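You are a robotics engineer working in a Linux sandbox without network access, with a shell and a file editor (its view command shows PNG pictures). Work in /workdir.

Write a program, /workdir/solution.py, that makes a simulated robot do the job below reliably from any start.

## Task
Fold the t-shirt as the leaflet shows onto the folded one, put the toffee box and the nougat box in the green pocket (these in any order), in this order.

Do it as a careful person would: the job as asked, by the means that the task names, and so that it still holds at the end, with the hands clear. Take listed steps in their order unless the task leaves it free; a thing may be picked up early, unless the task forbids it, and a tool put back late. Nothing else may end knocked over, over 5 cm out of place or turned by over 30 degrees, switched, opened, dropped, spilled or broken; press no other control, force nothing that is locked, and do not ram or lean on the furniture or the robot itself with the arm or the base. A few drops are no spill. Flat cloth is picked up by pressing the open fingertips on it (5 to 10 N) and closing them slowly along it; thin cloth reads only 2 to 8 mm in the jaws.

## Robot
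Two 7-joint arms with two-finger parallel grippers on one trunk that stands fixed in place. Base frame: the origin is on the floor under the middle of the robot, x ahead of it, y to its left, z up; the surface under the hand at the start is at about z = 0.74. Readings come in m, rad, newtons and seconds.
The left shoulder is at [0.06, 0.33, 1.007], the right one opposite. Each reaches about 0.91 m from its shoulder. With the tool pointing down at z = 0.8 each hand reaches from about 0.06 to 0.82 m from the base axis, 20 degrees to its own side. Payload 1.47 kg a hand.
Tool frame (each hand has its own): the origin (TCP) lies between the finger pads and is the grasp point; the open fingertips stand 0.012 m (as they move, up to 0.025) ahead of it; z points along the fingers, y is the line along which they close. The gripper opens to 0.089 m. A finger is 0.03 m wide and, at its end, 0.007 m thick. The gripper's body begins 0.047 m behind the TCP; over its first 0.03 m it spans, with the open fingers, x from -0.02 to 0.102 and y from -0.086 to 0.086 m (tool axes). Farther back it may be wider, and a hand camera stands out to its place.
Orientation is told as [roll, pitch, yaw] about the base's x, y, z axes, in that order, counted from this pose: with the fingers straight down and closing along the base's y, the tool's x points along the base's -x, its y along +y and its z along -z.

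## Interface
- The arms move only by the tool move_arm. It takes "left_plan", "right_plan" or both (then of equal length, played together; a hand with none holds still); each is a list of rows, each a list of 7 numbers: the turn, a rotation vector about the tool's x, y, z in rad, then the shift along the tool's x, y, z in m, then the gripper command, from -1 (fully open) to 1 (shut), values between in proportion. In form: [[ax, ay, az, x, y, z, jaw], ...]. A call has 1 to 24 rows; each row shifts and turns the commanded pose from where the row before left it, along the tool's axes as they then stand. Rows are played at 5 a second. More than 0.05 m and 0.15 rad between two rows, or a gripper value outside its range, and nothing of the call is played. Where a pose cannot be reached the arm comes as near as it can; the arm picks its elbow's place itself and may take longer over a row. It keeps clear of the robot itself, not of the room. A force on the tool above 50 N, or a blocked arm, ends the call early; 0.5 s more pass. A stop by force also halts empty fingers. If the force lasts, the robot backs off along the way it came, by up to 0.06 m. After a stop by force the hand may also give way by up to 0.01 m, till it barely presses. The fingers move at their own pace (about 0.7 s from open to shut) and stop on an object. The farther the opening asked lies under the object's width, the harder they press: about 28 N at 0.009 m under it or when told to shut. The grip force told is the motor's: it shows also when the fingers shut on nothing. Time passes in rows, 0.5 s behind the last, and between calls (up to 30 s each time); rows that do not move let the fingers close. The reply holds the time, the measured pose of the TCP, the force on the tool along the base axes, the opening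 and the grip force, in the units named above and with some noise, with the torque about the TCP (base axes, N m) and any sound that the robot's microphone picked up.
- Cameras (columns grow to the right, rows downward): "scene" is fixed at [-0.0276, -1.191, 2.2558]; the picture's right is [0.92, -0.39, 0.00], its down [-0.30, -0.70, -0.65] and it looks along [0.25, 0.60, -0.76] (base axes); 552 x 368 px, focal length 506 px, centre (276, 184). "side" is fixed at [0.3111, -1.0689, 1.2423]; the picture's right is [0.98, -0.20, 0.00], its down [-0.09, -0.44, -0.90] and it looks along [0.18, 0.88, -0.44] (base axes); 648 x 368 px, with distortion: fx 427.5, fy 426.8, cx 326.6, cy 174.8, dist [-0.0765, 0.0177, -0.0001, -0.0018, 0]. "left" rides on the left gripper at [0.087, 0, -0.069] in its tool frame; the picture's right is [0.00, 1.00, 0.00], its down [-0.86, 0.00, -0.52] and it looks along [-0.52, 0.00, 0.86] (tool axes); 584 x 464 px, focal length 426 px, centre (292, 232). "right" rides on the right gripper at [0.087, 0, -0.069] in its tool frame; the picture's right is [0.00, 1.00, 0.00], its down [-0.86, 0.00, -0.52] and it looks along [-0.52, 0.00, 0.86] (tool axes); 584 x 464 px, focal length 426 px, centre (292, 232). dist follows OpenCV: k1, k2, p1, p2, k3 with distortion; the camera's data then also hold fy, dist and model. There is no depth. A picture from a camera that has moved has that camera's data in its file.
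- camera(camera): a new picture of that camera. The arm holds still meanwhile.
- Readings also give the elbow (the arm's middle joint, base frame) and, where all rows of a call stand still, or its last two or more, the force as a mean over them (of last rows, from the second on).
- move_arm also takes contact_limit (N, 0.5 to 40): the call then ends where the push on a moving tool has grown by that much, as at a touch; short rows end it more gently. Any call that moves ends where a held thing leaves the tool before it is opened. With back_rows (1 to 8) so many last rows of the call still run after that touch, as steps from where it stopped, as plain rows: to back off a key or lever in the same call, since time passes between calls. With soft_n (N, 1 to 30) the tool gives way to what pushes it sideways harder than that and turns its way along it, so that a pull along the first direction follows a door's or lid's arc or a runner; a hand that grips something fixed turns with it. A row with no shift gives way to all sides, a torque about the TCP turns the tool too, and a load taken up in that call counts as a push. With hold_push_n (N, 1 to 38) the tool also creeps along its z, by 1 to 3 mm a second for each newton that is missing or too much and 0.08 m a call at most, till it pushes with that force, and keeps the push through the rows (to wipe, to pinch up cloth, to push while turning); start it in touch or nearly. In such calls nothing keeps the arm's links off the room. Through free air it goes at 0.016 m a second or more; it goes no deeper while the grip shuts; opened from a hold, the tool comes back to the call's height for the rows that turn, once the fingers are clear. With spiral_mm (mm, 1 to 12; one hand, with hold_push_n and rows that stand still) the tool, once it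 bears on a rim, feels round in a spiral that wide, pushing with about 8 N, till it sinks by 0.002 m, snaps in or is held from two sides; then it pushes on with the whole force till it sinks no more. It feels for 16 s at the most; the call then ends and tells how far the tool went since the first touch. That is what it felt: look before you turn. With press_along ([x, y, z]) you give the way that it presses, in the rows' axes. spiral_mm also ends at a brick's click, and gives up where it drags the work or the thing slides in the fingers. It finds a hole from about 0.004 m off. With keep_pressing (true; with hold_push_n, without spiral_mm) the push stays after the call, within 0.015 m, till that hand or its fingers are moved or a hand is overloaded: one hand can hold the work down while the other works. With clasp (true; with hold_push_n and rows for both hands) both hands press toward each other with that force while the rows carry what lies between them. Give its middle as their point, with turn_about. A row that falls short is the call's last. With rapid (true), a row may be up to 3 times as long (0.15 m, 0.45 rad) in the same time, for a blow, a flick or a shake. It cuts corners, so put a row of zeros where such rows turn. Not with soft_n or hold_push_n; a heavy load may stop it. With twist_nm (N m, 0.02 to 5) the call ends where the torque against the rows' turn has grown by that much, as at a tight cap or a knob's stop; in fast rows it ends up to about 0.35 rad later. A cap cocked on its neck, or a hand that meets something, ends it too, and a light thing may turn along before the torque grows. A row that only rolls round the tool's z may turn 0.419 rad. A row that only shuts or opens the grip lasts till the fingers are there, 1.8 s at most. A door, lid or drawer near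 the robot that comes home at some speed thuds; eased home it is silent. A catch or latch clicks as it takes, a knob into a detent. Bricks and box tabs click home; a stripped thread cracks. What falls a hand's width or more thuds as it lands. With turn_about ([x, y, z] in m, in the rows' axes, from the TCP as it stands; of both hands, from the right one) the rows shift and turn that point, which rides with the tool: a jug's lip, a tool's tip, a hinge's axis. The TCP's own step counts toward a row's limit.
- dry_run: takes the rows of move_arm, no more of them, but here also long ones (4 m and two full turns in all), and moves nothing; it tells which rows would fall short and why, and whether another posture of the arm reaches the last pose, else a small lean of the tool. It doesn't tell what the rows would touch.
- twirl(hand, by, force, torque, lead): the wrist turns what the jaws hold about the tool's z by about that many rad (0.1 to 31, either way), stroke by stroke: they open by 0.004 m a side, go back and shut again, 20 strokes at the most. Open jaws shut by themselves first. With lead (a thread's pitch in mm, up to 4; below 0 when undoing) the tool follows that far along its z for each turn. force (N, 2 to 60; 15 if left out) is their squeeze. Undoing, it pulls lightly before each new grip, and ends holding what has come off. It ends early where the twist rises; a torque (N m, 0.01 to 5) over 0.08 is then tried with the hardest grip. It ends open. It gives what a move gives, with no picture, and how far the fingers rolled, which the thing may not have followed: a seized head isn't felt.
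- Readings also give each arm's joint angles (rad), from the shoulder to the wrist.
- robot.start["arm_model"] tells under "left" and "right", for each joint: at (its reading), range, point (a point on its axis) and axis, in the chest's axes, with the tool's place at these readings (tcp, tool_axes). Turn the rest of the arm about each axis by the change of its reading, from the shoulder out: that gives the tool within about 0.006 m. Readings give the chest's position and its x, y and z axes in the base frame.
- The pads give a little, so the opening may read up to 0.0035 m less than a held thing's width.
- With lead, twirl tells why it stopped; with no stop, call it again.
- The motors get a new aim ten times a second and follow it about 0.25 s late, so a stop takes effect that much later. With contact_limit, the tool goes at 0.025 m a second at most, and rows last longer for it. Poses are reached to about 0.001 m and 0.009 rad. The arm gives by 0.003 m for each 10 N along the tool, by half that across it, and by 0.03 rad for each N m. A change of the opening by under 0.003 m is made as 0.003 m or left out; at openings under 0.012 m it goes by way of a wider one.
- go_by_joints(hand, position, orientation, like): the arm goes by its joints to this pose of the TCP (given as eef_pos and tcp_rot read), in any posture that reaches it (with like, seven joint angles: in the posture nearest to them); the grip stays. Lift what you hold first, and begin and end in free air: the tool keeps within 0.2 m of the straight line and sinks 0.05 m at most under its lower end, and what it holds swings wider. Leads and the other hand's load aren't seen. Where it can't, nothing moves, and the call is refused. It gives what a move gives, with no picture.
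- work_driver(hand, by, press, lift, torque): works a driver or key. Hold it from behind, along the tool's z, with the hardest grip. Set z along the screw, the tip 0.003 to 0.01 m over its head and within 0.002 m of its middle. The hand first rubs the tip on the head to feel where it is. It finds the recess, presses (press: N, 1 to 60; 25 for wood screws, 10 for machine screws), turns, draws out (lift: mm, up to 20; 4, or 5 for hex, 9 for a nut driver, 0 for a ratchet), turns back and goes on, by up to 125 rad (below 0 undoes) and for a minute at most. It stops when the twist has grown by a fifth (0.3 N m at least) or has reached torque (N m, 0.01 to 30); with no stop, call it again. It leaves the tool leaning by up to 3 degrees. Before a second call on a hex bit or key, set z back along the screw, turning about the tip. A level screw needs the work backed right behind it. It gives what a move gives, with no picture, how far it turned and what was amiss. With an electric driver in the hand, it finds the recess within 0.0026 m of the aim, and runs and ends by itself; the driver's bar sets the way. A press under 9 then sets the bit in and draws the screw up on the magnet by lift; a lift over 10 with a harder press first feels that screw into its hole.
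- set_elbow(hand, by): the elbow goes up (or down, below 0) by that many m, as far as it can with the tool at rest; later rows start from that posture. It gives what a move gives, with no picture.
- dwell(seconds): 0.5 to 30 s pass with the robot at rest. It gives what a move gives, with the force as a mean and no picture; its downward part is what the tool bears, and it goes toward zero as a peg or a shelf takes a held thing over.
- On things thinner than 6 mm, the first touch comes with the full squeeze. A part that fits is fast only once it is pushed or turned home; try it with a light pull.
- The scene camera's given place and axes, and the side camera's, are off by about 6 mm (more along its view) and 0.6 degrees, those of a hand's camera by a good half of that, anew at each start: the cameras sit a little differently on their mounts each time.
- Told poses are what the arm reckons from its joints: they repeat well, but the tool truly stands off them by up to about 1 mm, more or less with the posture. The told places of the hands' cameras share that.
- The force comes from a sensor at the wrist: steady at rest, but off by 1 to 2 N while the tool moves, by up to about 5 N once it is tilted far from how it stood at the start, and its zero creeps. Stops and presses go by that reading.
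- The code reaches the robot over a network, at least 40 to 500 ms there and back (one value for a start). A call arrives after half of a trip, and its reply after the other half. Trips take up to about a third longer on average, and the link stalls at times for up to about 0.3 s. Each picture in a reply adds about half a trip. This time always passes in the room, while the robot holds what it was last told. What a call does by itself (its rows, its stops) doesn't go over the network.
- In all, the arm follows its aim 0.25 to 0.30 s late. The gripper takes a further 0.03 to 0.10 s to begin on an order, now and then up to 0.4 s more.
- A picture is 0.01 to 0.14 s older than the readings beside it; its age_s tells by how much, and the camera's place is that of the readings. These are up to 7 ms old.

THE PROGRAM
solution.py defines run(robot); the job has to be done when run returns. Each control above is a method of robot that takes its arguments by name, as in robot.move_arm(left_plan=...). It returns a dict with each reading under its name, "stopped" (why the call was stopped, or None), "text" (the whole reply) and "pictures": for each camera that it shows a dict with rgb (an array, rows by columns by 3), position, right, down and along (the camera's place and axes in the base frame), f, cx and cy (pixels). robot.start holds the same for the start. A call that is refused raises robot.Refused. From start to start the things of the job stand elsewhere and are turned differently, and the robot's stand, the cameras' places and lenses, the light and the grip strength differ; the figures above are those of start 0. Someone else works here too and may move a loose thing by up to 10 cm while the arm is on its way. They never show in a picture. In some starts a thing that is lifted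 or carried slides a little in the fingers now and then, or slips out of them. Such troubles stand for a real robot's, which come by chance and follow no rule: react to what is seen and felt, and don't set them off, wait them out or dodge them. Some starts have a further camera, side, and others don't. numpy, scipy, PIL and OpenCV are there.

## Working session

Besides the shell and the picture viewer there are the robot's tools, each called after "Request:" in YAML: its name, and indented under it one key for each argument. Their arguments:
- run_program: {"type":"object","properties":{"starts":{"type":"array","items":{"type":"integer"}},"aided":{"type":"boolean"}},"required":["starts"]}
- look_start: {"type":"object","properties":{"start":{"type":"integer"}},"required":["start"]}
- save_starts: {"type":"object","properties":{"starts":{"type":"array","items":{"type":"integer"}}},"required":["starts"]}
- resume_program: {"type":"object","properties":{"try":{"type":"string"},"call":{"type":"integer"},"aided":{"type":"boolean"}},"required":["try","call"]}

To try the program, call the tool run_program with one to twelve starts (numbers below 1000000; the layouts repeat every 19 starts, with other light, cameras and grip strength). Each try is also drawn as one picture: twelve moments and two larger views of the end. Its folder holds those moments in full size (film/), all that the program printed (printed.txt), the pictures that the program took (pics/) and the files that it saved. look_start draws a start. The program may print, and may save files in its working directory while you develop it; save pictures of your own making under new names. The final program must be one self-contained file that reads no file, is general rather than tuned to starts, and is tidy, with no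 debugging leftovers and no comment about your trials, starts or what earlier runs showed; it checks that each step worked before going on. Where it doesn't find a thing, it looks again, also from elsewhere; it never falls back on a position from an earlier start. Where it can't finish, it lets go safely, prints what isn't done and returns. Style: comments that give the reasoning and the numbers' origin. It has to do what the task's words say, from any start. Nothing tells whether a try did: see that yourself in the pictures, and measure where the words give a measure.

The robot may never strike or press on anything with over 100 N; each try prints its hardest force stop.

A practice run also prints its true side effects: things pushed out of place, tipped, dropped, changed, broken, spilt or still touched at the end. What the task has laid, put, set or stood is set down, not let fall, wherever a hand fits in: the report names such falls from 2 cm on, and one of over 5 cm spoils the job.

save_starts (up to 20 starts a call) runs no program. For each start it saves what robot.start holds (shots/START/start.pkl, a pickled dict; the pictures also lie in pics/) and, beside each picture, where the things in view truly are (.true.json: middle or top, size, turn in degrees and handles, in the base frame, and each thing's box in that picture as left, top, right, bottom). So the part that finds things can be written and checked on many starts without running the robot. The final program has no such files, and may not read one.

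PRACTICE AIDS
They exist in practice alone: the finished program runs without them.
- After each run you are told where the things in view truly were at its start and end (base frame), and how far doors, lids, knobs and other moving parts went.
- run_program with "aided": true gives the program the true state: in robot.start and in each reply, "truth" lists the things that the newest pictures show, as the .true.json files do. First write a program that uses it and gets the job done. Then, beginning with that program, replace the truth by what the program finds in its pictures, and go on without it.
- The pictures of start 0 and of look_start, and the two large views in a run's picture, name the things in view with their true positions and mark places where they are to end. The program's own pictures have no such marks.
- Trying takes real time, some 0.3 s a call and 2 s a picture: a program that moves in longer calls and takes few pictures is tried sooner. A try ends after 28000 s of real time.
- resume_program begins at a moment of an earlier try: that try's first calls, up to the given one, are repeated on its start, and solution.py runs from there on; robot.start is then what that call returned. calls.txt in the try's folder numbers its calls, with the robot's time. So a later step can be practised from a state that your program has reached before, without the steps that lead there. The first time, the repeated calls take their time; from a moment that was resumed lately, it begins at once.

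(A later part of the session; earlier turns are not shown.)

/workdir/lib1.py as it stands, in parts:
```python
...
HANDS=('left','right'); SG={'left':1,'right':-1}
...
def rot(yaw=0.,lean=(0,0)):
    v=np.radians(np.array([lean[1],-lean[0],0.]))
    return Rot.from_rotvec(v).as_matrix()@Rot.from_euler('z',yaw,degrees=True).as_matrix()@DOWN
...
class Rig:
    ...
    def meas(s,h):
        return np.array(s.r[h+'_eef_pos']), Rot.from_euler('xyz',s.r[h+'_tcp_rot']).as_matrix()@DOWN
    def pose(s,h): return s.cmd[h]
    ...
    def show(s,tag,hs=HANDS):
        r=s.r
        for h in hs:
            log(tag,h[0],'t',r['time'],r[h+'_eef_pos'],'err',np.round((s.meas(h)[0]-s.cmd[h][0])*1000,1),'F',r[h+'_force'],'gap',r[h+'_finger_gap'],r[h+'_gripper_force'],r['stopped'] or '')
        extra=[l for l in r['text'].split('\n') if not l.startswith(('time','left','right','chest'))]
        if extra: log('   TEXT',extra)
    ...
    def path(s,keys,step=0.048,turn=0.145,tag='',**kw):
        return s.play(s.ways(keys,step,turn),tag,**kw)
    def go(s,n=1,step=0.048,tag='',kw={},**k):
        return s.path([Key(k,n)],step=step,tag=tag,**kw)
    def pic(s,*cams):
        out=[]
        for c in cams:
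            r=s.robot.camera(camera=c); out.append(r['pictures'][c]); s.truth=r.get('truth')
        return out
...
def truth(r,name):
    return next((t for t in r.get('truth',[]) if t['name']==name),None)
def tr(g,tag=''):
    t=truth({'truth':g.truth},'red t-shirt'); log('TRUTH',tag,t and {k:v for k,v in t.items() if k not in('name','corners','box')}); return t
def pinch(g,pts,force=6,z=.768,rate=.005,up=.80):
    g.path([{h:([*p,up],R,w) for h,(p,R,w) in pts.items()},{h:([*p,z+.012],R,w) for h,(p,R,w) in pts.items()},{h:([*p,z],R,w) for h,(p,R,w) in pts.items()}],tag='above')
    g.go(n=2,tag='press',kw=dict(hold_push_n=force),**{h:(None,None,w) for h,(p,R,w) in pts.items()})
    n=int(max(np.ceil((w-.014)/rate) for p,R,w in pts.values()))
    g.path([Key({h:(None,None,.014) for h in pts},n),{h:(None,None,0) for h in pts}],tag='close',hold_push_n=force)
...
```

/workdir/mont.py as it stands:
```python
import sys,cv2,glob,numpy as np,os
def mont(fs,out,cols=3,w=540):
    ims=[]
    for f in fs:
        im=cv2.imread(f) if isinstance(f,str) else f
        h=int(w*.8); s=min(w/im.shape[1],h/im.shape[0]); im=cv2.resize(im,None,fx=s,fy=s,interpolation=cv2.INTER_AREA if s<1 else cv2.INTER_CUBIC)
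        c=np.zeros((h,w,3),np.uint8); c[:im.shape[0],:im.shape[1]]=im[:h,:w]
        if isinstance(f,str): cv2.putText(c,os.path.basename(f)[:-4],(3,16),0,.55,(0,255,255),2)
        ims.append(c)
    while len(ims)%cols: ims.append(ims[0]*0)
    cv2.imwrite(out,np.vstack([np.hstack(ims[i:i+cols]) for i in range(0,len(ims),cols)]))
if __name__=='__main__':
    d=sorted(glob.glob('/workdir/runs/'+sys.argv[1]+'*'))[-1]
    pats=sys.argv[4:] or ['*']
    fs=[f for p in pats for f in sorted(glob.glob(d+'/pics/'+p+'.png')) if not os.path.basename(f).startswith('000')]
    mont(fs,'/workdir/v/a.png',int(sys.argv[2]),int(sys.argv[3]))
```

```bash
cd /workdir; ls runs/006_start0; python3 -c "
from mont import *
mont([f for s in (0,14,6,10,5,12) for f in sorted(glob.glob(f'runs/006_start{s}/pics/*.png')) if '/000_' not in f],'v/a.png',5,320)"; for s in 0 14 6 10 5 12; do echo $s; grep -h -E "VAR|^close|^lift" $(find runs/006_start$s -name log.txt) | sed -E 's/\[[^]]*\] err.*gap/gap/' | tr '\n' '|'; echo; done
```

```text
calls.txt
film
film.png
log.txt
pics
printed.txt
solution.py
0
VAR 0.028 0.022 6 0.0035|close l t 14.7 gap 0.0 22.4 |close r t 14.7 gap 0.0055 3.9 |lift l t 16.2 gap 0.0 22.4 |lift r t 16.2 gap 0.0036 27.7 |close l t 27.4 gap 0.0 21.9 |close r t 27.4 gap 0.0024 27.9 |lift l t 28.3 gap 0.0 21.9 |lift r t 28.3 gap 0.0024 27.4 |close l t 35.1 gap 0.0 22.4 stopped in row 5 (left hand): the force on the tool passed its limit at 50 N (the readings are from after the stop); the commanded pose is now the measured one|close r t 35.1 gap 0.0053 4.3 stopped in row 5 (left hand): the force on the tool passed its limit at 50 N (the readings are from after the stop); the commanded pose is now the measured one|lift l t 36.1 gap 0.0 23.0 |lift r t 36.1 gap 0.0053 4.7 |close l t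 58.8 gap 0.0 22.8 |close r t 78.0 gap 0.0017 0.6 |
14
VAR 0.036 0.026 6 0.008|close l t 14.8 gap 0.0045 6.7 |close r t 14.8 gap 0.0048 6.8 |lift l t 15.9 gap 0.0045 6.2 |lift r t 15.9 gap 0.0048 7.2 |close l t 23.3 gap 0.0 19.1 |close r t 23.3 gap 0.0039 26.5 |lift l t 24.4 gap 0.0 18.8 |lift r t 24.4 gap 0.0039 26.2 |close l t 35.5 gap 0.0 21.3 |close r t 35.5 gap 0.006 2.2 |lift l t 37.1 gap 0.0 21.9 |lift r t 37.1 gap 0.0033 25.3 |close l t 54.7 gap 0.0 20.7 |close r t 76.4 gap 0.0 20.5 |
6
VAR 0.036 0.026 6 0.0035|close l t 11.9 gap 0.0025 24.9 |close r t 11.9 gap 0.0025 25.5 |lift l t 12.9 gap 0.0025 24.7 |lift r t 12.9 gap 0.0025 24.9 |close l t 20.3 gap 0.0028 24.1 |close r t 20.3 gap 0.0 16.9 |lift l t 21.4 gap 0.0028 23.5 |lift r t 21.4 gap 0.0 17.7 |close l t 35.2 gap 0.0025 24.8 |close r t 35.2 gap 0.0 20.1 |lift l t 36.2 gap 0.0025 24.7 |lift r t 36.2 gap 0.0 19.5 |close l t 58.3 gap 0.0 19.7 |close r t 74.4 gap 0.0003 24.9 |
10
VAR 0.028 0.017 9 0.0035|close l t 15.2 gap 0.007 3.7 |close r t 15.2 gap 0.0 22.5 |lift l t 16.3 gap 0.0 23.2 stopped in row 2 (left hand): the held thing left the tool; the commanded pose is now the measured one|lift r t 16.3 gap 0.0 22.2 stopped in row 2 (left hand): the held thing left the tool; the commanded pose is now the measured one|close l t 23.0 gap 0.0 20.2 |close r t 23.0 gap 0.0 22.2 |lift l t 24.1 gap 0.0 20.7 |lift r t 24.1 gap 0.0 22.0 |close l t 36.0 gap 0.0 19.9 |close r t 36.0 gap 0.0019 27.5 |lift l t 37.0 gap 0.0 20.0 |lift r t 37.0 gap 0.0015 28.1 |close l t 61.3 gap 0.0019 27.7 |close r t 80.3 gap 0.0 20.6 |
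5
VAR 0.044 0.034 6 0.005|close l t 15.5 gap 0.006 7.2 |close r t 15.5 gap 0.0052 4.4 |lift l t 17.0 gap 0.004 28.1 |lift r t 17.0 gap 0.0052 5.2 |close l t 28.0 gap 0.0052 5.1 |close r t 28.0 gap 0.004 5.1 |lift l t 29.0 gap 0.0048 4.3 |lift r t 29.0 gap 0.0036 3.8 |close l t 41.6 gap 0.004 8.4 |close r t 41.6 gap 0.002 28.5 |lift l t 42.5 gap 0.0036 8.2 |lift r t 42.5 gap 0.002 28.0 |close l t 63.9 gap 0.0 22.5 |close r t 85.5 gap 0.0012 1.5 |
12
VAR 0.022 0.018 6 0.004|close l t 10.6 gap 0.0 22.7 |close r t 10.6 gap 0.0 21.6 |lift l t 11.7 gap 0.0 22.6 |lift r t 11.7 gap 0.0 22.8 |close l t 27.6 gap 0.0014 1.1 |close r t 27.6 gap 0.0 22.7 |lift l t 28.7 gap 0.0007 0.0 |lift r t 28.7 gap 0.0 23.6 |close l t 36.3 gap 0.002 28.0 |close r t 36.3 gap 0.0 22.7 |lift l t 37.4 gap 0.002 27.6 |lift r t 37.4 gap 0.0 23.2 |close l t 59.7 gap 0.0 22.0 |close r t 77.5 gap 0.002 27.5 |
```

View /workdir/v/a.png

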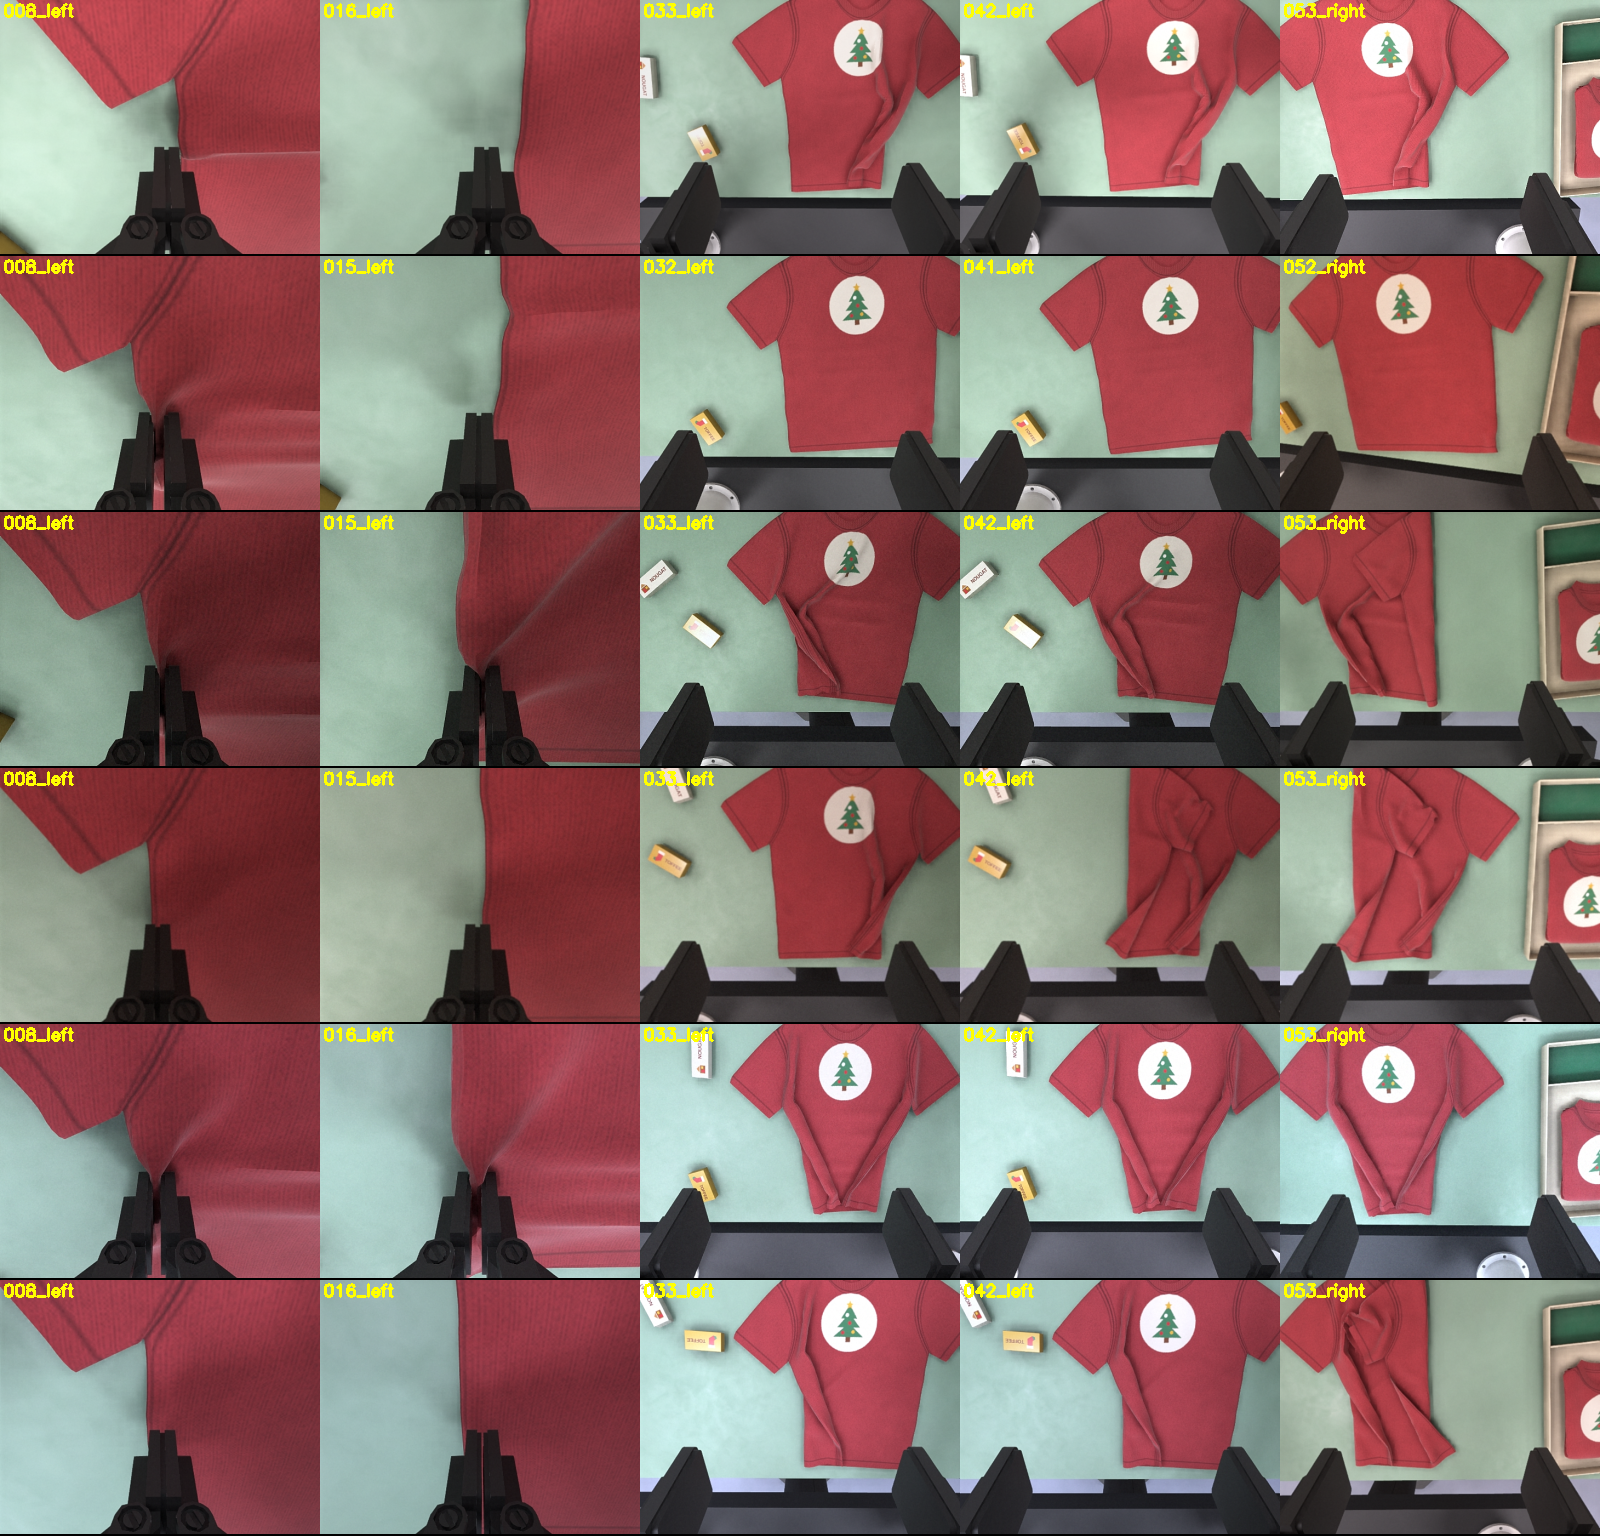

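```bash
cd /workdir; grep -v TEXT runs/006_start0/log.txt | sed -n 1,34p | cut -c1-150; grep -B3 "50 N" runs/006_start14/log.txt runs/006_start12/log.txt | grep -v TEXT | cut -c14-190; grep TEXT runs/006*/log.txt | cut -d: -f2- | cut -c1-220 | sort | uniq -c | sort -rn | head
```

```text
turn l t 5.0 [0.3506, 0.3002, 0.9498] err [ 0.6  0.2 -0.2] F [0.2, -0.2, 0.1] gap 0.0348 0.1 
turn r t 5.0 [0.3502, -0.3504, 0.95] err [ 0.2 -0.4  0. ] F [-0.1, 0.4, 0.2] gap 0.0343 0.0 
VAR 0.028 0.022 6 0.0035
above l t 7.2 [0.4294, 0.1292, 0.7682] err [0.4 0.2 0.2] F [0.2, -0.2, 0.1] gap 0.0276 0.1 
above r t 7.2 [0.4288, -0.1887, 0.7686] err [-0.2 -0.7  0.6] F [0.0, 0.5, 0.8] gap 0.0283 0.5 
press l t 8.1 [0.4299, 0.1284, 0.7663] err [ 0.9 -0.6 -1.7] F [-1.3, 0.0, 5.5] gap 0.0281 0.5 
press r t 8.1 [0.4297, -0.1878, 0.7674] err [ 0.7  0.2 -0.6] F [-1.6, 0.4, 6.4] gap 0.0288 0.2 
close l t 14.7 [0.4307, 0.1276, 0.7657] err [ 1.7 -1.4  1.1] F [0.0, -1.4, 5.6] gap 0.0 22.4 
close r t 14.7 [0.4308, -0.1868, 0.7678] err [1.8 1.2 2.3] F [0.4, 2.7, 5.9] gap 0.0055 3.9 
lift l t 16.2 [0.4293, 0.1289, 0.788] err [ 0.3 -0.1 -2. ] F [0.1, -0.2, 0.1] gap 0.0 22.4 
lift r t 16.2 [0.4287, -0.1895, 0.7878] err [-0.3 -1.5 -2.2] F [0.0, -0.3, -0.1] gap 0.0036 27.7 
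 l t 17.9 [0.4286, 0.1295, 0.8004] err [-0.4  0.5  0.4] F [0.1, 0.2, 0.1] gap 0.0281 0.1 
 r t 17.9 [0.429, -0.1875, 0.7994] err [ 0.   0.5 -0.6] F [-0.2, 0.8, -0.6] gap 0.0276 0.2 
above l t 19.2 [0.3394, 0.1294, 0.768] err [0.4 0.4 0. ] F [0.3, -0.2, 0.4] gap 0.0281 0.1 
above r t 19.2 [0.3387, -0.1875, 0.7682] err [-0.3  0.5  0.2] F [0.3, 0.0, 1.3] gap 0.0276 0.6 
press l t 20.2 [0.3394, 0.1282, 0.7662] err [ 0.4 -0.8 -1.8] F [-1.2, -0.1, 6.7] gap 0.0281 0.2 
press r t 20.2 [0.339, -0.1875, 0.7676] err [ 0.   0.5 -0.4] F [-1.0, -0.5, 5.2] gap 0.0276 0.0 
close l t 27.4 [0.3387, 0.1291, 0.764] err [-0.3  0.1 -0.2] F [-2.2, 1.9, 8.6] gap 0.0 21.9 
close r t 27.4 [0.3405, -0.1866, 0.7677] err [1.5 1.4 1.7] F [0.9, 1.7, 5.3] gap 0.0024 27.9 
lift l t 28.3 [0.3384, 0.1294, 0.7896] err [-0.6  0.4 -0.4] F [0.2, 0.0, 0.0] gap 0.0 21.9 
lift r t 28.3 [0.3386, -0.1879, 0.7886] err [-0.4  0.1 -1.4] F [-0.1, 0.5, -0.2] gap 0.0024 27.4 
 l t 30.1 [0.3381, 0.1295, 0.7995] err [-0.9  0.5 -0.5] F [0.2, -0.1, 0.1] gap 0.0281 0.0 
 r t 30.1 [0.3391, -0.1881, 0.7983] err [ 0.1 -0.1 -1.7] F [0.2, 0.0, -0.4] gap 0.0283 0.0 
above l t 31.5 [0.2482, 0.1295, 0.7675] err [-0.8  0.5 -0.5] F [0.2, -0.1, 0.1] gap 0.0281 0.0 
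above r t 31.5 [0.2498, -0.1879, 0.7679] err [ 0.8  0.1 -0.1] F [-0.9, 0.4, 4.2] gap 0.0283 0.0 
press l t 32.5 [0.2483, 0.1297, 0.7646] err [-0.7  0.7 -3.4] F [-1.8, 0.2, 3.4] gap 0.0281 0.1 
press r t 32.5 [0.2498, -0.1877, 0.7678] err [ 0.8  0.3 -0.2] F [-1.5, -0.8, 6.2] gap 0.0283 0.6 
close l t 35.1 [0.2479, 0.1299, 0.764] err [-1.1  0.9  0.4] F [0.6, 0.3, 1.9] gap 0.0 22.4 stopped in row 5 (left hand): the force on the tool passed 
close r t 35.1 [0.2502, -0.1875, 0.7679] err [1.2 0.5 2. ] F [-0.2, 0.1, 2.3] gap 0.0053 4.3 stopped in row 5 (left hand): the force on the tool passe
lift l t 36.1 [0.2487, 0.1289, 0.7902] err [-0.3 -0.1  0.2] F [0.5, -0.4, 0.5] gap 0.0 23.0 
lift r t 36.1 [0.2481, -0.1885, 0.7893] err [-0.9 -0.5 -0.7] F [-0.1, 0.0, -0.2] gap 0.0053 4.7 
arc l t 38.7 [0.2494, -0.0229, 0.7739] err [ 0.4 -0.4 -0.2] F [-0.2, -0.4, -0.1] gap 0.0 23.4 
letgo l t 41.6 [0.2491, -0.0527, 0.8441] err [ 0.1 -0.2 -0. ] F [-0.3, -0.1, -0.2] gap 0.0199 0.0 
 l t 43.6 [0.3184, 0.2503, 0.9001] err [-0.6 -0.2  0.1] F [0.1, 0.0, 0.1] gap 0.0348 0.0 
t14/log.txt-lift l t 37.1 [0.248, 0.1793, 0.7896] err [-1.   0.3 -0.4] F [0.1, -0.3, -0.4] gap 0.0 21.9 
t14/log.txt-lift r t 37.1 [0.2489, -0.1384, 0.7903] err [-0.1 -0.4  0.3] F [0.4, 0.1, 0.0] gap 0.0033 25.3 
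t14/log.txt-arc l t 39.8 [0.2482, 0.0278, 0.7734] err [-0.8  0.3 -0.7] F [-0.1, -0.2, -0.3] gap 0.0 21.0 
t14/log.txt:letgo l t 41.6 [0.2534, 0.0003, 0.813] err [  4.4   2.8 -31.1] F [-0.7, -0.1, 20.0] gap 0.0201 0.1 stopped in row 4 (right hand): the force on the tool passed its li
t14/log.txt: l t 42.5 [0.2526, 0.0047, 0.8138] err [ -66.4 -295.8  -86.2] F [0.1, 1.8, -0.5] gap 0.024 0.0 stopped in row 2 (right hand): the force on the tool passed its limit 
t14/log.txt-arc r t 43.4 [0.2467, -0.1385, 0.7861] err [  -2.3 -152.    12. ] F [0.7, -0.3, -2.2] gap 0.0033 25.6 
t14/log.txt-letgo r t 44.7 [0.2467, -0.1386, 0.7863] err [  0.  -30.1 -69.8] F [0.4, -0.4, -2.4] gap 0.0204 0.0 
t14/log.txt- r t 46.1 [0.3208, -0.2798, 0.8728] err [  1.8 -20.3 -27.2] F [-0.2, -0.1, -0.4] gap 0.0345 0.0 
t14/log.txt- l t 48.6 [0.4192, 0.1173, 1.1397] err [ 0.2 -3.2 -0.3] F [0.2, -0.1, 0.2] gap 0.0885 0.1 
t14/log.txt-TRUTH  {'centre': [0.44, 0.001, 0.742], 'top_z': 0.753, 'own_corners': [[0.204, 0.142, 0.742], [0.23, -0.178, 0.743], [0.565, -0.237, 0.741], [0.53, 0.26, 0.741]], '
t14/log.txt-above l t 51.4 [0.5596, 0.2631, 0.7678] err [ 0.6  0.1 -0.2] F [-0.3, 0.1, -0.5] gap 0.0363 0.0 
t14/log.txt-press l t 52.5 [0.5602, 0.2628, 0.766] err [ 1.2 -0.2 -2. ] F [-1.3, 0.4, 5.4] gap 0.0363 1.0 
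t14/log.txt-close l t 54.7 [0.5608, 0.2621, 0.7657] err [ 1.8 -0.9  1.3] F [-0.5, -1.2, 5.0] gap 0.0 20.7 
t14/log.txt-arc l t 57.9 [0.5572, -0.05, 0.7718] err [-1.8 -0.  -3.2] F [-0.4, 0.1, -0.5] gap 0.0 21.0 
t14/log.txt-letgo l t 59.8 [0.5578, -0.0807, 0.8423] err [ 0.6 -0.7  0.5] F [0.1, -0.1, -0.4] gap 0.0201 0.0 
t14/log.txt- l t 62.4 [0.4199, 0.1207, 1.1412] err [0.9 0.2 1.2] F [0.0, -0.1, -0.1] gap 0.0885 0.0 
t14/log.txt-TRUTH  {'centre': [0.442, 0.013, 0.742], 'top_z': 0.752, 'own_corners': [[0.2, 0.144, 0.742], [0.238, -0.173, 0.745], [0.574, -0.226, 0.741], [0.53, 0.276, 0.742]], 
t14/log.txt- l t 65.4 [0.3532, 0.4003, 1.0027] err [3.2 0.3 2.7] F [-0.3, -0.2, -0.5] gap 0.0351 0.1 
t14/log.txt-above r t 67.7 [0.5581, -0.2008, 0.7794] err [-0.9 21.2 11.4] F [-0.2, -0.2, -0.4] gap 0.0345 0.2 
t14/log.txt-press r t 68.7 [0.5572, -0.2003, 0.7738] err [-0.9  0.5 -5.6] F [-0.2, 0.0, -0.6] gap 0.0345 0.2 
t14/log.txt-close r t 76.4 [0.5581, -0.1989, 0.7667] err [ 0.   1.9 -7.3] F [-1.1, -0.9, 5.8] gap 0.0 20.5 
t14/log.txt-arc r t 79.6 [0.5577, 0.0857, 0.8321] err [-1.3 -5.3 57.1] F [0.2, -0.1, -0.7] gap 0.0 21.5 
t14/log.txt-letgo r t 81.3 [0.5587, 0.1002, 0.9072] err [  1.  -15.5   5.1] F [0.0, 0.0, -0.9] gap 0.0201 0.0 
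t14/log.txt- r t 83.3 [0.4209, -0.1237, 1.0988] err [  1.9 -44.2 -41.2] F [-0.1, -0.6, -0.6] gap 0.0888 0.1 
t14/log.txt-TRUTH  {'centre': [0.442, 0.013, 0.742], 'top_z': 0.752, 'own_corners': [[0.2, 0.144, 0.742], [0.238, -0.173, 0.745], [0.573, -0.217, 0.741], [0.53, 0.276, 0.742]], 
t14/log.txt- r t 85.7 [0.3499, -0.3742, 0.9471] err [ -0.1  25.8 -52.9] F [0.2, 0.4, -0.7] gap 0.0345 0.1 

t12/log.txt-lift l t 37.4 [0.3002, 0.0806, 0.7883] err [ 0.2  0.6 -1.7] F [0.0, 0.2, -0.3] gap 0.002 27.6 
t12/log.txt-lift r t 37.4 [0.2991, -0.2404, 0.7885] err [-0.9 -1.4 -1.5] F [-0.2, 0.0, -0.1] gap 0.0 23.2 
t12/log.txt-arc l t 40.1 [0.3005, -0.0726, 0.773] err [ 0.5 -0.1 -1.1] F [0.1, 0.5, 0.2] gap 0.002 27.7 
t12/log.txt:letgo l t 41.9 [0.3006, -0.0972, 0.816] err [  0.6   5.3 -28.1] F [0.6, -0.5, 0.9] gap 0.0201 0.1 stopped in row 4 (right hand): the force on the tool passed its lim
t12/log.txt- l t 44.5 [0.3692, 0.2011, 0.8944] err [-0.8  0.6 -5.6] F [0.0, 0.4, -0.1] gap 0.0354 0.1 
t12/log.txt-arc r t 47.4 [0.2992, -0.0874, 0.7739] err [ 0.1 -0.9 -0.2] F [-0.2, -0.4, 0.3] gap 0.0 22.4 
t12/log.txt-letgo r t 49.1 [0.2988, -0.0567, 0.8444] err [-0.3 -0.2  0.3] F [0.0, -0.4, 0.3] gap 0.0201 0.0 
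t12/log.txt- r t 51.4 [0.3694, -0.3607, 0.8993] err [-0.6 -1.2 -0.7] F [-0.2, -0.1, -0.6] gap 0.0347 0.1 
t12/log.txt- l t 53.5 [0.4714, 0.0179, 1.1392] err [ 1.4 -2.6 -0.8] F [0.4, 0.2, 0.0] gap 0.0887 0.0 
t12/log.txt-TRUTH  {'centre': [0.495, -0.085, 0.744], 'top_z': 0.772, 'own_corners': [[0.281, -0.064, 0.751], [0.264, -0.224, 0.744], [0.605, -0.327, 0.742], [0.564, 0.149, 0.74
t12/log.txt-above l t 56.5 [0.6081, 0.166, 0.7675] err [-1.9  3.  -0.5] F [0.2, 0.5, -0.1] gap 0.0357 0.0 
t12/log.txt-press l t 57.6 [0.6084, 0.1659, 0.7647] err [ 0.3 -0.1 -2.8] F [-0.8, 0.8, 2.8] gap 0.0357 0.0 
t12/log.txt-close l t 59.7 [0.6087, 0.1646, 0.7644] err [ 0.6 -1.4  0.5] F [-0.8, -2.3, 5.6] gap 0.0 22.0 
t12/log.txt-arc l t 63.6 [0.6095, -0.1357, 0.8217] err [-0.5 14.3 46.7] F [0.3, 0.3, 0.0] gap 0.0 21.2 
t12/log.txt-letgo l t 65.3 [0.6088, -0.1371, 0.8228] err [ -0.7  28.6 -68.9] F [0.2, 0.1, 0.0] gap 0.0201 0.0 
t12/log.txt- l t 68.8 [0.4706, 0.0176, 1.1383] err [ 0.6 -2.9 -1.7] F [0.1, 0.2, -0.3] gap 0.0887 0.1 
t12/log.txt-TRUTH  {'centre': [0.495, -0.085, 0.744], 'top_z': 0.772, 'own_corners': [[0.281, -0.064, 0.751], [0.264, -0.224, 0.744], [0.605, -0.327, 0.742], [0.564, 0.149, 0.74
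t12/log.txt- l t 71.6 [0.3488, 0.4013, 1.0017] err [-1.2  1.3  1.7] F [-0.5, 0.5, 0.0] gap 0.0354 0.1 
t12/log.txt-above r t 73.9 [0.6096, -0.3234, 0.7679] err [-0.4 -1.4 -0.1] F [0.2, 0.5, 1.5] gap 0.0354 0.6 
t12/log.txt-press r t 75.0 [0.6094, -0.3235, 0.7677] err [-0.6 -1.5 -0.3] F [-0.4, 0.3, 5.4] gap 0.0354 0.8 
t12/log.txt-close r t 77.5 [0.6099, -0.3228, 0.7676] err [-0.1 -0.8  1.5] F [-0.8, 1.1, 5.6] gap 0.002 27.5 
t12/log.txt-arc r t 81.4 [0.6093, -0.0115, 0.7734] err [-0.7 -2.5 -1.6] F [-0.1, 0.1, 0.6] gap 0.002 27.8 
t12/log.txt-letgo r t 83.2 [0.6103, 0.0186, 0.8437] err [1.  0.1 0.3] F [0.0, 0.3, 0.0] gap 0.0201 0.0 
t12/log.txt- r t 86.3 [0.4715, -0.1783, 1.1402] err [1.5 1.2 0.2] F [-0.1, 0.0, 0.2] gap 0.0887 0.1 
t12/log.txt-TRUTH  {'centre': [0.499, -0.058, 0.746], 'top_z': 0.768, 'own_corners': [[0.288, -0.069, 0.751], [0.315, -0.218, 0.747], [0.599, -0.006, 0.758], [0.578, 0.141, 0.74
t12/log.txt- r t 88.7 [0.35, -0.3987, 0.9995] err [ 0.   1.3 -0.5] F [0.0, -0.1, 0.4] gap 0.0347 0.1 
     41    TEXT ['stops so far: 1, the hardest at 50 N']
     18    TEXT ['stops so far: 2, the hardest at 50 N']
      1    TEXT ['stops so far: 2, the hardest at 50 N', 'stopped in row 2 (right hand): the force on the tool passed its limit at 50 N (the readings are from after the stop); the commanded pose is now the measured one']
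      1    TEXT ['stops so far: 1, the hardest at 50 N', 'stopped in row 5 (left hand): the force on the tool passed its limit at 50 N (the readings are from after the stop); the commanded pose is now the measured one']
      1    TEXT ['stops so far: 1, the hardest at 50 N', 'stopped in row 4 (right hand): the force on the tool passed its limit at 50 N (the readings are from after the stop); the commanded pose is now the measured one']
      1    TEXT ['stops so far: 1, the hardest at 50 N', 'stopped in row 4 (right hand): the force on the tool passed its limit at 50 N (the readings are from after the stop) (hand on the other arm); the commanded pose is now th
      1    TEXT ['stopped in row 2 (left hand): the held thing left the tool; the commanded pose is now the measured one']
```

```bash
cd /workdir; python3 - <<'E'
s=open('lib1.py').read()
s=s.replace("r[h+'_gripper_force'],r['stopped'] or '')","r[h+'_gripper_force'],'clear %.3f'%clearance(s),(r['stopped'] or '')[:90])")
s=s.replace("not l.startswith(('time','left','right','chest'))","not l.startswith(('time','left','right','chest','stop'))")
s+='''
MODEL={}
def links(h,q):
    m=MODEL[h]; R=np.eye(3); t=np.zeros(3); P=[]
    for a,p,ax,qq in zip(m['at'],m['point'],m['axis'],q):
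        p=np.array(p); P.append(R@p+t); ax=np.array(ax); ax=ax/np.linalg.norm(ax)
        Q=Rot.from_rotvec(ax*(qq-a)).as_matrix(); t=R@(p-Q@p)+t; R=R@Q
    P.append(R@np.array(m['tcp'])+t)
    return np.array(P)+[0,0,1.007]
def blobs(g,h):
    P=links(h,g.r[h+'_joint angles']); p,R=g.meas(h); out=[]
    ch=[P[0]-[0,0,.26],P[0],P[2],P[3],P[4],p-.247*R[:,2],p-.08*R[:,2]]
    for a,b in zip(ch,ch[1:]): out+=[[*(a+(b-a)*t),.055] for t in np.linspace(0,1,8)]
    out+=[[*(p+R@v),.025] for v in ([.087,0,-.069],[0,.05,-.05],[0,-.05,-.05],[0,0,0])]
    return np.array(out)
def clearance(g):
    if not MODEL:
        if 'arm_model' not in g.robot.start: return -1
        MODEL.update(g.robot.start['arm_model'])
    A,B=blobs(g,'left'),blobs(g,'right')
    return (np.linalg.norm(A[:,None,:3]-B[None,:,:3],axis=2)-A[:,None,3]-B[None,:,3]).min()
def need_lean(h,tip,yaw,lean,limit=.63):
    """adds lean away from the shoulder till the wrist is within reach"""
    S=np.array([.06,.33*SG[h],1.007]); d=(tip-S)[:2]; d/=np.linalg.norm(d)
    for extra in range(0,61,2):
        R=rot(yaw,np.array(lean)+extra*d); z=R[:,2]; W=tip-.272*z-S
        rad=np.linalg.norm(W-(W@z)*z)-.076
        if np.hypot(rad,W@z)<limit: break
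    return R
def at(h,tip,yaw,lean=(0,0),w=0):
    tip=np.array(tip,float); R=need_lean(h,tip,yaw,lean); return (tip-.025*R[:,2],R,w)
'''
open('lib1.py','w').write(s)
E
cat > e6.py <<'E'
def look(g,h,x,y,z=1.15,lean=24):
    o='left' if h=='right' else 'right'
    g.go(**{o:([.33,SG[o]*.42,1.0],rot(180),.04)})
    g.go(**{h:at(h,[x,y,z],180,(lean,0),.089)}); g.pic(h); return tr(g)
def run(robot):
    g=Rig(robot); t0=time.time()
    t=truth(g.r,'red t-shirt'); c=np.array(t['own_corners']); x0=c[0,0]; yc=c[:2,1].mean()
    s=1 if yc<0 else -1; far,near=('left','right') if s>0 else ('right','left')
    g.path([dict(left=([.35,.3,.95],rot(a),.035),right=([.35,-.35,.95],rot(-a),.035)) for a in (90,180)],tag='turn')
    w=.038; bite={far:.030,near:.029}; X={far:x0+.342,near:x0+.013}; E={far:.2525,near:.1665}
    g.go(**{far:([X[far],yc+s*.24,.85],None,w),near:([X[near]+.03,yc+s*.0,.85],None,w)})
    pinch(g,{h:([X[h],yc+s*(E[h]-bite[h]+w/2)],rot(180),w) for h in HANDS})
    g.pic(far,near)
    Q={h:E[h]-bite[h] for h in HANDS}; Z=.744
    def sheet(yl,q0,th,dx=0,ln=0,lf=0):
        """held side points toward +s at th=0"""
        k={}
        for h in HANDS:
            r=max(Q[h]-q0,0); y=yl+s*(r*np.cos(np.radians(th))+min(Q[h]-q0,0))
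            k[h]=at(h,[X[h]+dx,y,Z+r*np.sin(np.radians(th))],180,(0,s*(ln if h==near else lf)))
        return k
    y2=yc
    g.path([sheet(yc+s*.145,.13,50),sheet(yc+s*.09,.05,70,ln=15),sheet(yc+s*.09,-.1,90,.02,30),sheet(yc+s*.12,-.28,90,.03,45)],tag='lift',step=.04)
    g.pic(far,near,'scene')
    g.path([sheet(y2+s*.27,-.28,90,0,55)],tag='over',step=.03)
    g.path([sheet(y2+s*.27,-.25,92,0,55),sheet(y2+s*.20,-.19,100,0,45),sheet(y2+s*.08,-.08,108,0,25),sheet(y2-s*.0,.0,120,0,0),sheet(y2-s*.06,.06,145,0,0)],tag='lay',step=.03)
    g.pic(far,near,'scene'); tr(g)
    fl=.088
    g.path([sheet(y2-s*fl,fl,th) for th in (140,120,100,80,60,40,20,9)],tag='fold',step=.03)
    g.path([{h:(None,None,.03) for h in HANDS},{h:(g.pose(h)[0]+[0,0,.08],None,.03) for h in HANDS}],tag='open')
    look(g,far,x0+.24,yc+s*.05)
    print(time.time()-t0)
E
cat lib1.py e6.py > solution.py
```

```text
(no output)
```

Request:
run_program:
  starts: [0,14,1,12]
  aided: true

```text
start 0: the program ran to its end; ended at 40 s after 21 calls; force stops 0; side effects: none; picture: runs/007_start0/film.png
truly, at the start (base frame, m): red t-shirt middle [0.451, -0.03, 0.742], its own corners (two of the hem, then the upper outer ends) [[0.219, 0.137, 0.742], [0.22, -0.196, 0.742], [0.566, -0.282, 0.743], [0.566, 0.223, 0.743]], the middle of its top edge [0.654, -0.03, 0.742], 100% lying open; toffee box middle [0.327, 0.28, 0.751], turned 23.0 degrees; green pocket top [0.54, -0.488, 0.744], turned -84.0 degrees; nougat box middle [0.463, 0.385, 0.75], turned 177.0 degrees; gift tray middle [0.399, -0.501, 0.754], turned -84.0 degrees; folded red t-shirt middle [0.361, -0.504, 0.754], turned -85.0 degrees
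truly, at the end (base frame, m): red t-shirt middle [0.446, -0.016, 0.748], its own corners (two of the hem, then the upper outer ends) [[0.222, -0.056, 0.745], [0.235, 0.113, 0.742], [0.557, 0.175, 0.742], [0.566, 0.026, 0.758]], the middle of its top edge [0.595, -0.031, 0.743], 67% lying open; toffee box middle [0.327, 0.28, 0.751], turned 23.0 degrees; green pocket top [0.54, -0.488, 0.744], turned -84.0 degrees; nougat box middle [0.463, 0.385, 0.75], turned 177.0 degrees; folded red t-shirt middle [0.361, -0.504, 0.754], turned -85.0 degrees; gift tray middle [0.399, -0.501, 0.754], turned -84.0 degrees
148.96169328689575

start 14: the program ran to its end; ended at 41 s after 21 calls; force stops 0; side effects: none; picture: runs/007_start14/film.png
truly, at the start (base frame, m): red t-shirt middle [0.451, 0.02, 0.742], its own corners (two of the hem, then the upper outer ends) [[0.219, 0.187, 0.742], [0.22, -0.146, 0.742], [0.566, -0.232, 0.743], [0.566, 0.273, 0.743]], the middle of its top edge [0.654, 0.02, 0.742], 100% lying open; toffee box middle [0.268, 0.323, 0.751], turned -149.0 degrees; green pocket top [0.568, -0.384, 0.744], turned -92.0 degrees; nougat box middle [0.661, 0.258, 0.75], turned 41.0 degrees; folded red t-shirt middle [0.388, -0.376, 0.754], turned -93.0 degrees; gift tray middle [0.427, -0.378, 0.754], turned -92.0 degrees; folding leaflet middle [0.764, -0.372, 0.873], turned -87.0 degrees
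truly, at the end (base frame, m): red t-shirt middle [0.446, 0.009, 0.746], its own corners (two of the hem, then the upper outer ends) [[0.225, -0.118, 0.742], [0.221, 0.04, 0.747], [0.56, -0.046, 0.756], [0.555, -0.18, 0.741]], the middle of its top edge [0.632, 0.067, 0.742], 70% lying open; toffee box middle [0.268, 0.323, 0.751], turned -149.0 degrees; green pocket top [0.568, -0.384, 0.744], turned -92.0 degrees; nougat box middle [0.661, 0.258, 0.75], turned 41.0 degrees
175.26193714141846

start 1: the program crashed; ended at 14 s after 9 calls; force stops 0; side effects: none; picture: runs/007_start1/film.png
truly, at the start (base frame, m): red t-shirt middle [0.601, 0.12, 0.742], its own corners (two of the hem, then the upper outer ends) [[0.369, 0.287, 0.742], [0.37, -0.046, 0.742], [0.716, -0.132, 0.743], [0.716, 0.373, 0.743]], the middle of its top edge [0.804, 0.12, 0.742], 100% lying open; toffee box middle [0.58, 0.372, 0.751], turned -148.0 degrees; green pocket top [0.708, -0.336, 0.744], turned -84.0 degrees; nougat box middle [0.741, 0.452, 0.75], turned 68.0 degrees; folded red t-shirt middle [0.529, -0.355, 0.754], turned -84.0 degrees; gift tray middle [0.567, -0.351, 0.754], turned -84.0 degrees
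truly, at the end (base frame, m): red t-shirt middle [0.601, 0.12, 0.742], its own corners (two of the hem, then the upper outer ends) [[0.369, 0.287, 0.742], [0.37, -0.046, 0.742], [0.716, -0.132, 0.743], [0.716, 0.373, 0.743]], the middle of its top edge [0.804, 0.12, 0.742], 100% lying open; toffee box middle [0.58, 0.372, 0.751], turned -148.0 degrees; green pocket top [0.708, -0.336, 0.744], turned -84.0 degrees; nougat box middle [0.741, 0.452, 0.75], turned 68.0 degrees; folded red t-shirt middle [0.529, -0.355, 0.754], turned -84.0 degrees; gift tray middle [0.567, -0.351, 0.754], turned -84.0 degrees
Traceback (most recent call last):
  File "solution.py", line 143, in run
    g.path([sheet(yc+s*.145,.13,50),sheet(yc+s*.09,.05,70,ln=15),sheet(yc+s*.09,-.1,90,.02,30),sheet(yc+s*.12,-.28,90,.03,45)],tag='lift',step=.04)
    ~~~~~~^^^^^^^^^^^^^^^^^^^^^^^^^^^^^^^^^^^^^^^^^^^^^^^^^^^^^^^^^^^^^^^^^^^^^^^^^^^^^^^^^^^^^^^^^^^^^^^^^^^^^^^^^^^^^^^^^^^^^^^^^^^^^^^^^^^^^^^^^
  File "solution.py", line 61, in path
    return s.play(s.ways(keys,step,turn),tag,**kw)
           ~~~~~~^^^^^^^^^^^^^^^^^^^^^^^^^^^^^^^^^
  File "solution.py", line 35, in play
    s.r=s.robot.move_arm(**{h+'_plan':s.rows(h,w[i:i+24]) for h,w in ways.items()},**kw)
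        ~~~~~~~~~~~~~~~~^^^^^^^^^^^^^^^^^^^^^^^^^^^^^^^^^^^^^^^^^^^^^^^^^^^^^^^^^^^^^^^^
Refused: row 1 steps farther than a row can; nothing moved

start 12: the program ran to its end; ended at 45 s after 21 calls; force stops 0; side effects: none; picture: runs/007_start12/film.png
truly, at the start (base frame, m): red t-shirt middle [0.501, -0.08, 0.742], its own corners (two of the hem, then the upper outer ends) [[0.27, 0.087, 0.742], [0.27, -0.246, 0.742], [0.616, -0.332, 0.743], [0.616, 0.173, 0.743]], the middle of its top edge [0.704, -0.08, 0.742], 100% lying open; toffee box middle [0.547, 0.208, 0.751], turned 86.0 degrees; green pocket top [0.592, -0.516, 0.744], turned -84.0 degrees; nougat box middle [0.616, 0.3, 0.75], turned 22.0 degrees; folded red t-shirt middle [0.413, -0.534, 0.754], turned -84.0 degrees; gift tray middle [0.451, -0.531, 0.754], turned -84.0 degrees; folding leaflet middle [0.782, -0.491, 0.873], turned -94.0 degrees
truly, at the end (base frame, m): red t-shirt middle [0.497, -0.06, 0.746], its own corners (two of the hem, then the upper outer ends) [[0.271, -0.109, 0.745], [0.284, 0.068, 0.742], [0.597, 0.142, 0.743], [0.607, -0.015, 0.751]], the middle of its top edge [0.691, -0.1, 0.742], 71% lying open; toffee box middle [0.547, 0.208, 0.751], turned 86.0 degrees; green pocket top [0.592, -0.516, 0.744], turned -84.0 degrees; nougat box middle [0.616, 0.3, 0.75], turned 22.0 degrees; folded red t-shirt middle [0.413, -0.534, 0.754], turned -84.0 degrees; gift tray middle [0.451, -0.531, 0.754], turned -84.0 degrees
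168.1637623310089
```

```bash
cd /workdir; python3 -c "
from mont import *
mont([f for s in (0,14,1,12) for f in sorted(glob.glob(f'runs/007_start{s}/pics/*.png'))[6:] if '/000_' not in f],'v/a.png',7,270)"; for s in 0 1; do grep -v -E "^(turn|press|above)" runs/007_start$s/log.txt | cut -c1-200; done
```

```text
 l t 7.2 [0.5617, 0.2102, 0.85] err [ 0.7 -0.3  0. ] F [0.1, -0.2, 0.4] gap 0.0377 0.0 clear 0.196 
 r t 7.2 [0.261, -0.0299, 0.8496] err [-1.  -0.4 -0.4] F [0.1, 0.3, 0.1] gap 0.0377 0.0 clear 0.196 
close l t 17.5 [0.5628, 0.211, 0.7661] err [ 1.8 -1.   2.2] F [-1.7, -1.2, 7.2] gap 0.0048 4.3 clear 0.101 
close r t 17.5 [0.2321, 0.1271, 0.7675] err [0.1 0.1 2.6] F [-0.3, -0.7, 5.8] gap 0.0024 27.7 clear 0.101 
lift l t 21.6 [0.5825, 0.094, 1.2696] err [-0.7 -0.  -0.4] F [0.2, 0.0, 0.0] gap 0.0043 3.5 clear 0.107 
lift r t 21.6 [0.2617, 0.0727, 1.1777] err [-0.3 -0.1 -1.5] F [0.5, 0.0, -0.4] gap 0.0024 28.1 clear 0.107 
over l t 24.0 [0.5566, 0.2416, 1.2703] err [-0.1  0.3 -0.8] F [0.3, -0.3, -0.2] gap 0.0043 3.7 clear 0.039 
over r t 24.0 [0.2311, 0.2206, 1.174] err [-0.9  0.6 -1.8] F [0.2, 0.0, -0.6] gap 0.0024 28.2 clear 0.039 
lay l t 29.5 [0.5578, -0.2185, 0.8601] err [-0.3  0.9 -1.7] F [0.1, 0.0, -0.1] gap 0.0043 4.0 clear 0.091 
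lay r t 29.5 [0.2327, -0.1544, 0.8133] err [ 0.7 -1.4 -0.2] F [-0.1, 0.4, -0.1] gap 0.0024 27.5 clear 0.091 
TRUTH  {'centre': [0.446, -0.048, 0.753], 'top_z': 0.85, 'own_corners': [[0.221, -0.154, 0.789], [0.235, 0.113, 0.742], [0.557, 0.175, 0.742], [0.567, -0.22, 0.846]], 'lies_open': 0.83, 'neck': [0.594
fold l t 33.2 [0.5614, 0.0155, 0.7887] err [ 0.4  0.2 -1.3] F [0.0, -0.1, 0.2] gap 0.0043 3.8 clear 0.150 
fold r t 33.2 [0.2329, -0.0691, 0.7774] err [ 0.9 -0.5  0.7] F [-0.1, 0.2, 0.2] gap 0.0024 27.5 clear 0.150 
open l t 34.8 [0.5613, 0.0156, 0.8693] err [ 0.3  0.3 -0.7] F [0.3, -0.5, 0.4] gap 0.0295 0.1 clear 0.143 
open r t 34.8 [0.2325, -0.069, 0.8572] err [ 0.5 -0.4  0.5] F [0.1, 0.2, -0.1] gap 0.0305 0.1 clear 0.143 
 r t 37.3 [0.3311, -0.4206, 1.0006] err [ 1.1 -0.6  0.6] F [-0.1, 0.5, -0.3] gap 0.0391 0.0 clear 0.370 
 l t 39.4 [0.4483, 0.0202, 1.1719] err [-0.5 -0.3 -0.9] F [0.3, 0.0, 0.2] gap 0.0888 0.0 clear 0.323 
TRUTH  {'centre': [0.446, -0.016, 0.748], 'top_z': 0.781, 'own_corners': [[0.222, -0.056, 0.745], [0.235, 0.113, 0.742], [0.557, 0.175, 0.742], [0.566, 0.026, 0.758]], 'lies_open': 0.67, 'neck': [0.59
 r t 5.9 [0.3033, -0.2539, 0.9286] err [-407.7 -134.4   78.6] F [0.2, -0.1, -0.1] gap 0.0354 0.1 clear 0.198 
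 l t 5.9 [0.2968, 0.3472, 0.9477] err [-115.2  226.7   97.7] F [0.4, 0.0, -0.2] gap 0.0347 0.1 clear 0.198 
close l t 10.2 [0.261, 0.3499, 0.9306] err [-0.8  2.  -1.5] F [0.1, -0.1, -0.1] gap 0.0289 0.0 clear 0.152 
close r t 10.2 [0.2841, -0.2153, 0.9032] err [-0.4  0.3 -7.2] F [-0.1, -0.1, 0.0] gap 0.0279 0.0 clear 0.152 
lift l t 13.3 [0.261, 0.35, 0.9306] err [-149.   326.9 -213.4] F [0.1, 0.0, 0.0] gap 0.0 22.8 clear 0.115 
lift r t 13.3 [0.2681, -0.182, 0.8981] err [-455.5 -180.9 -330.2] F [-0.1, -0.2, 0.2] gap 0.0 22.3 clear 0.115 
```

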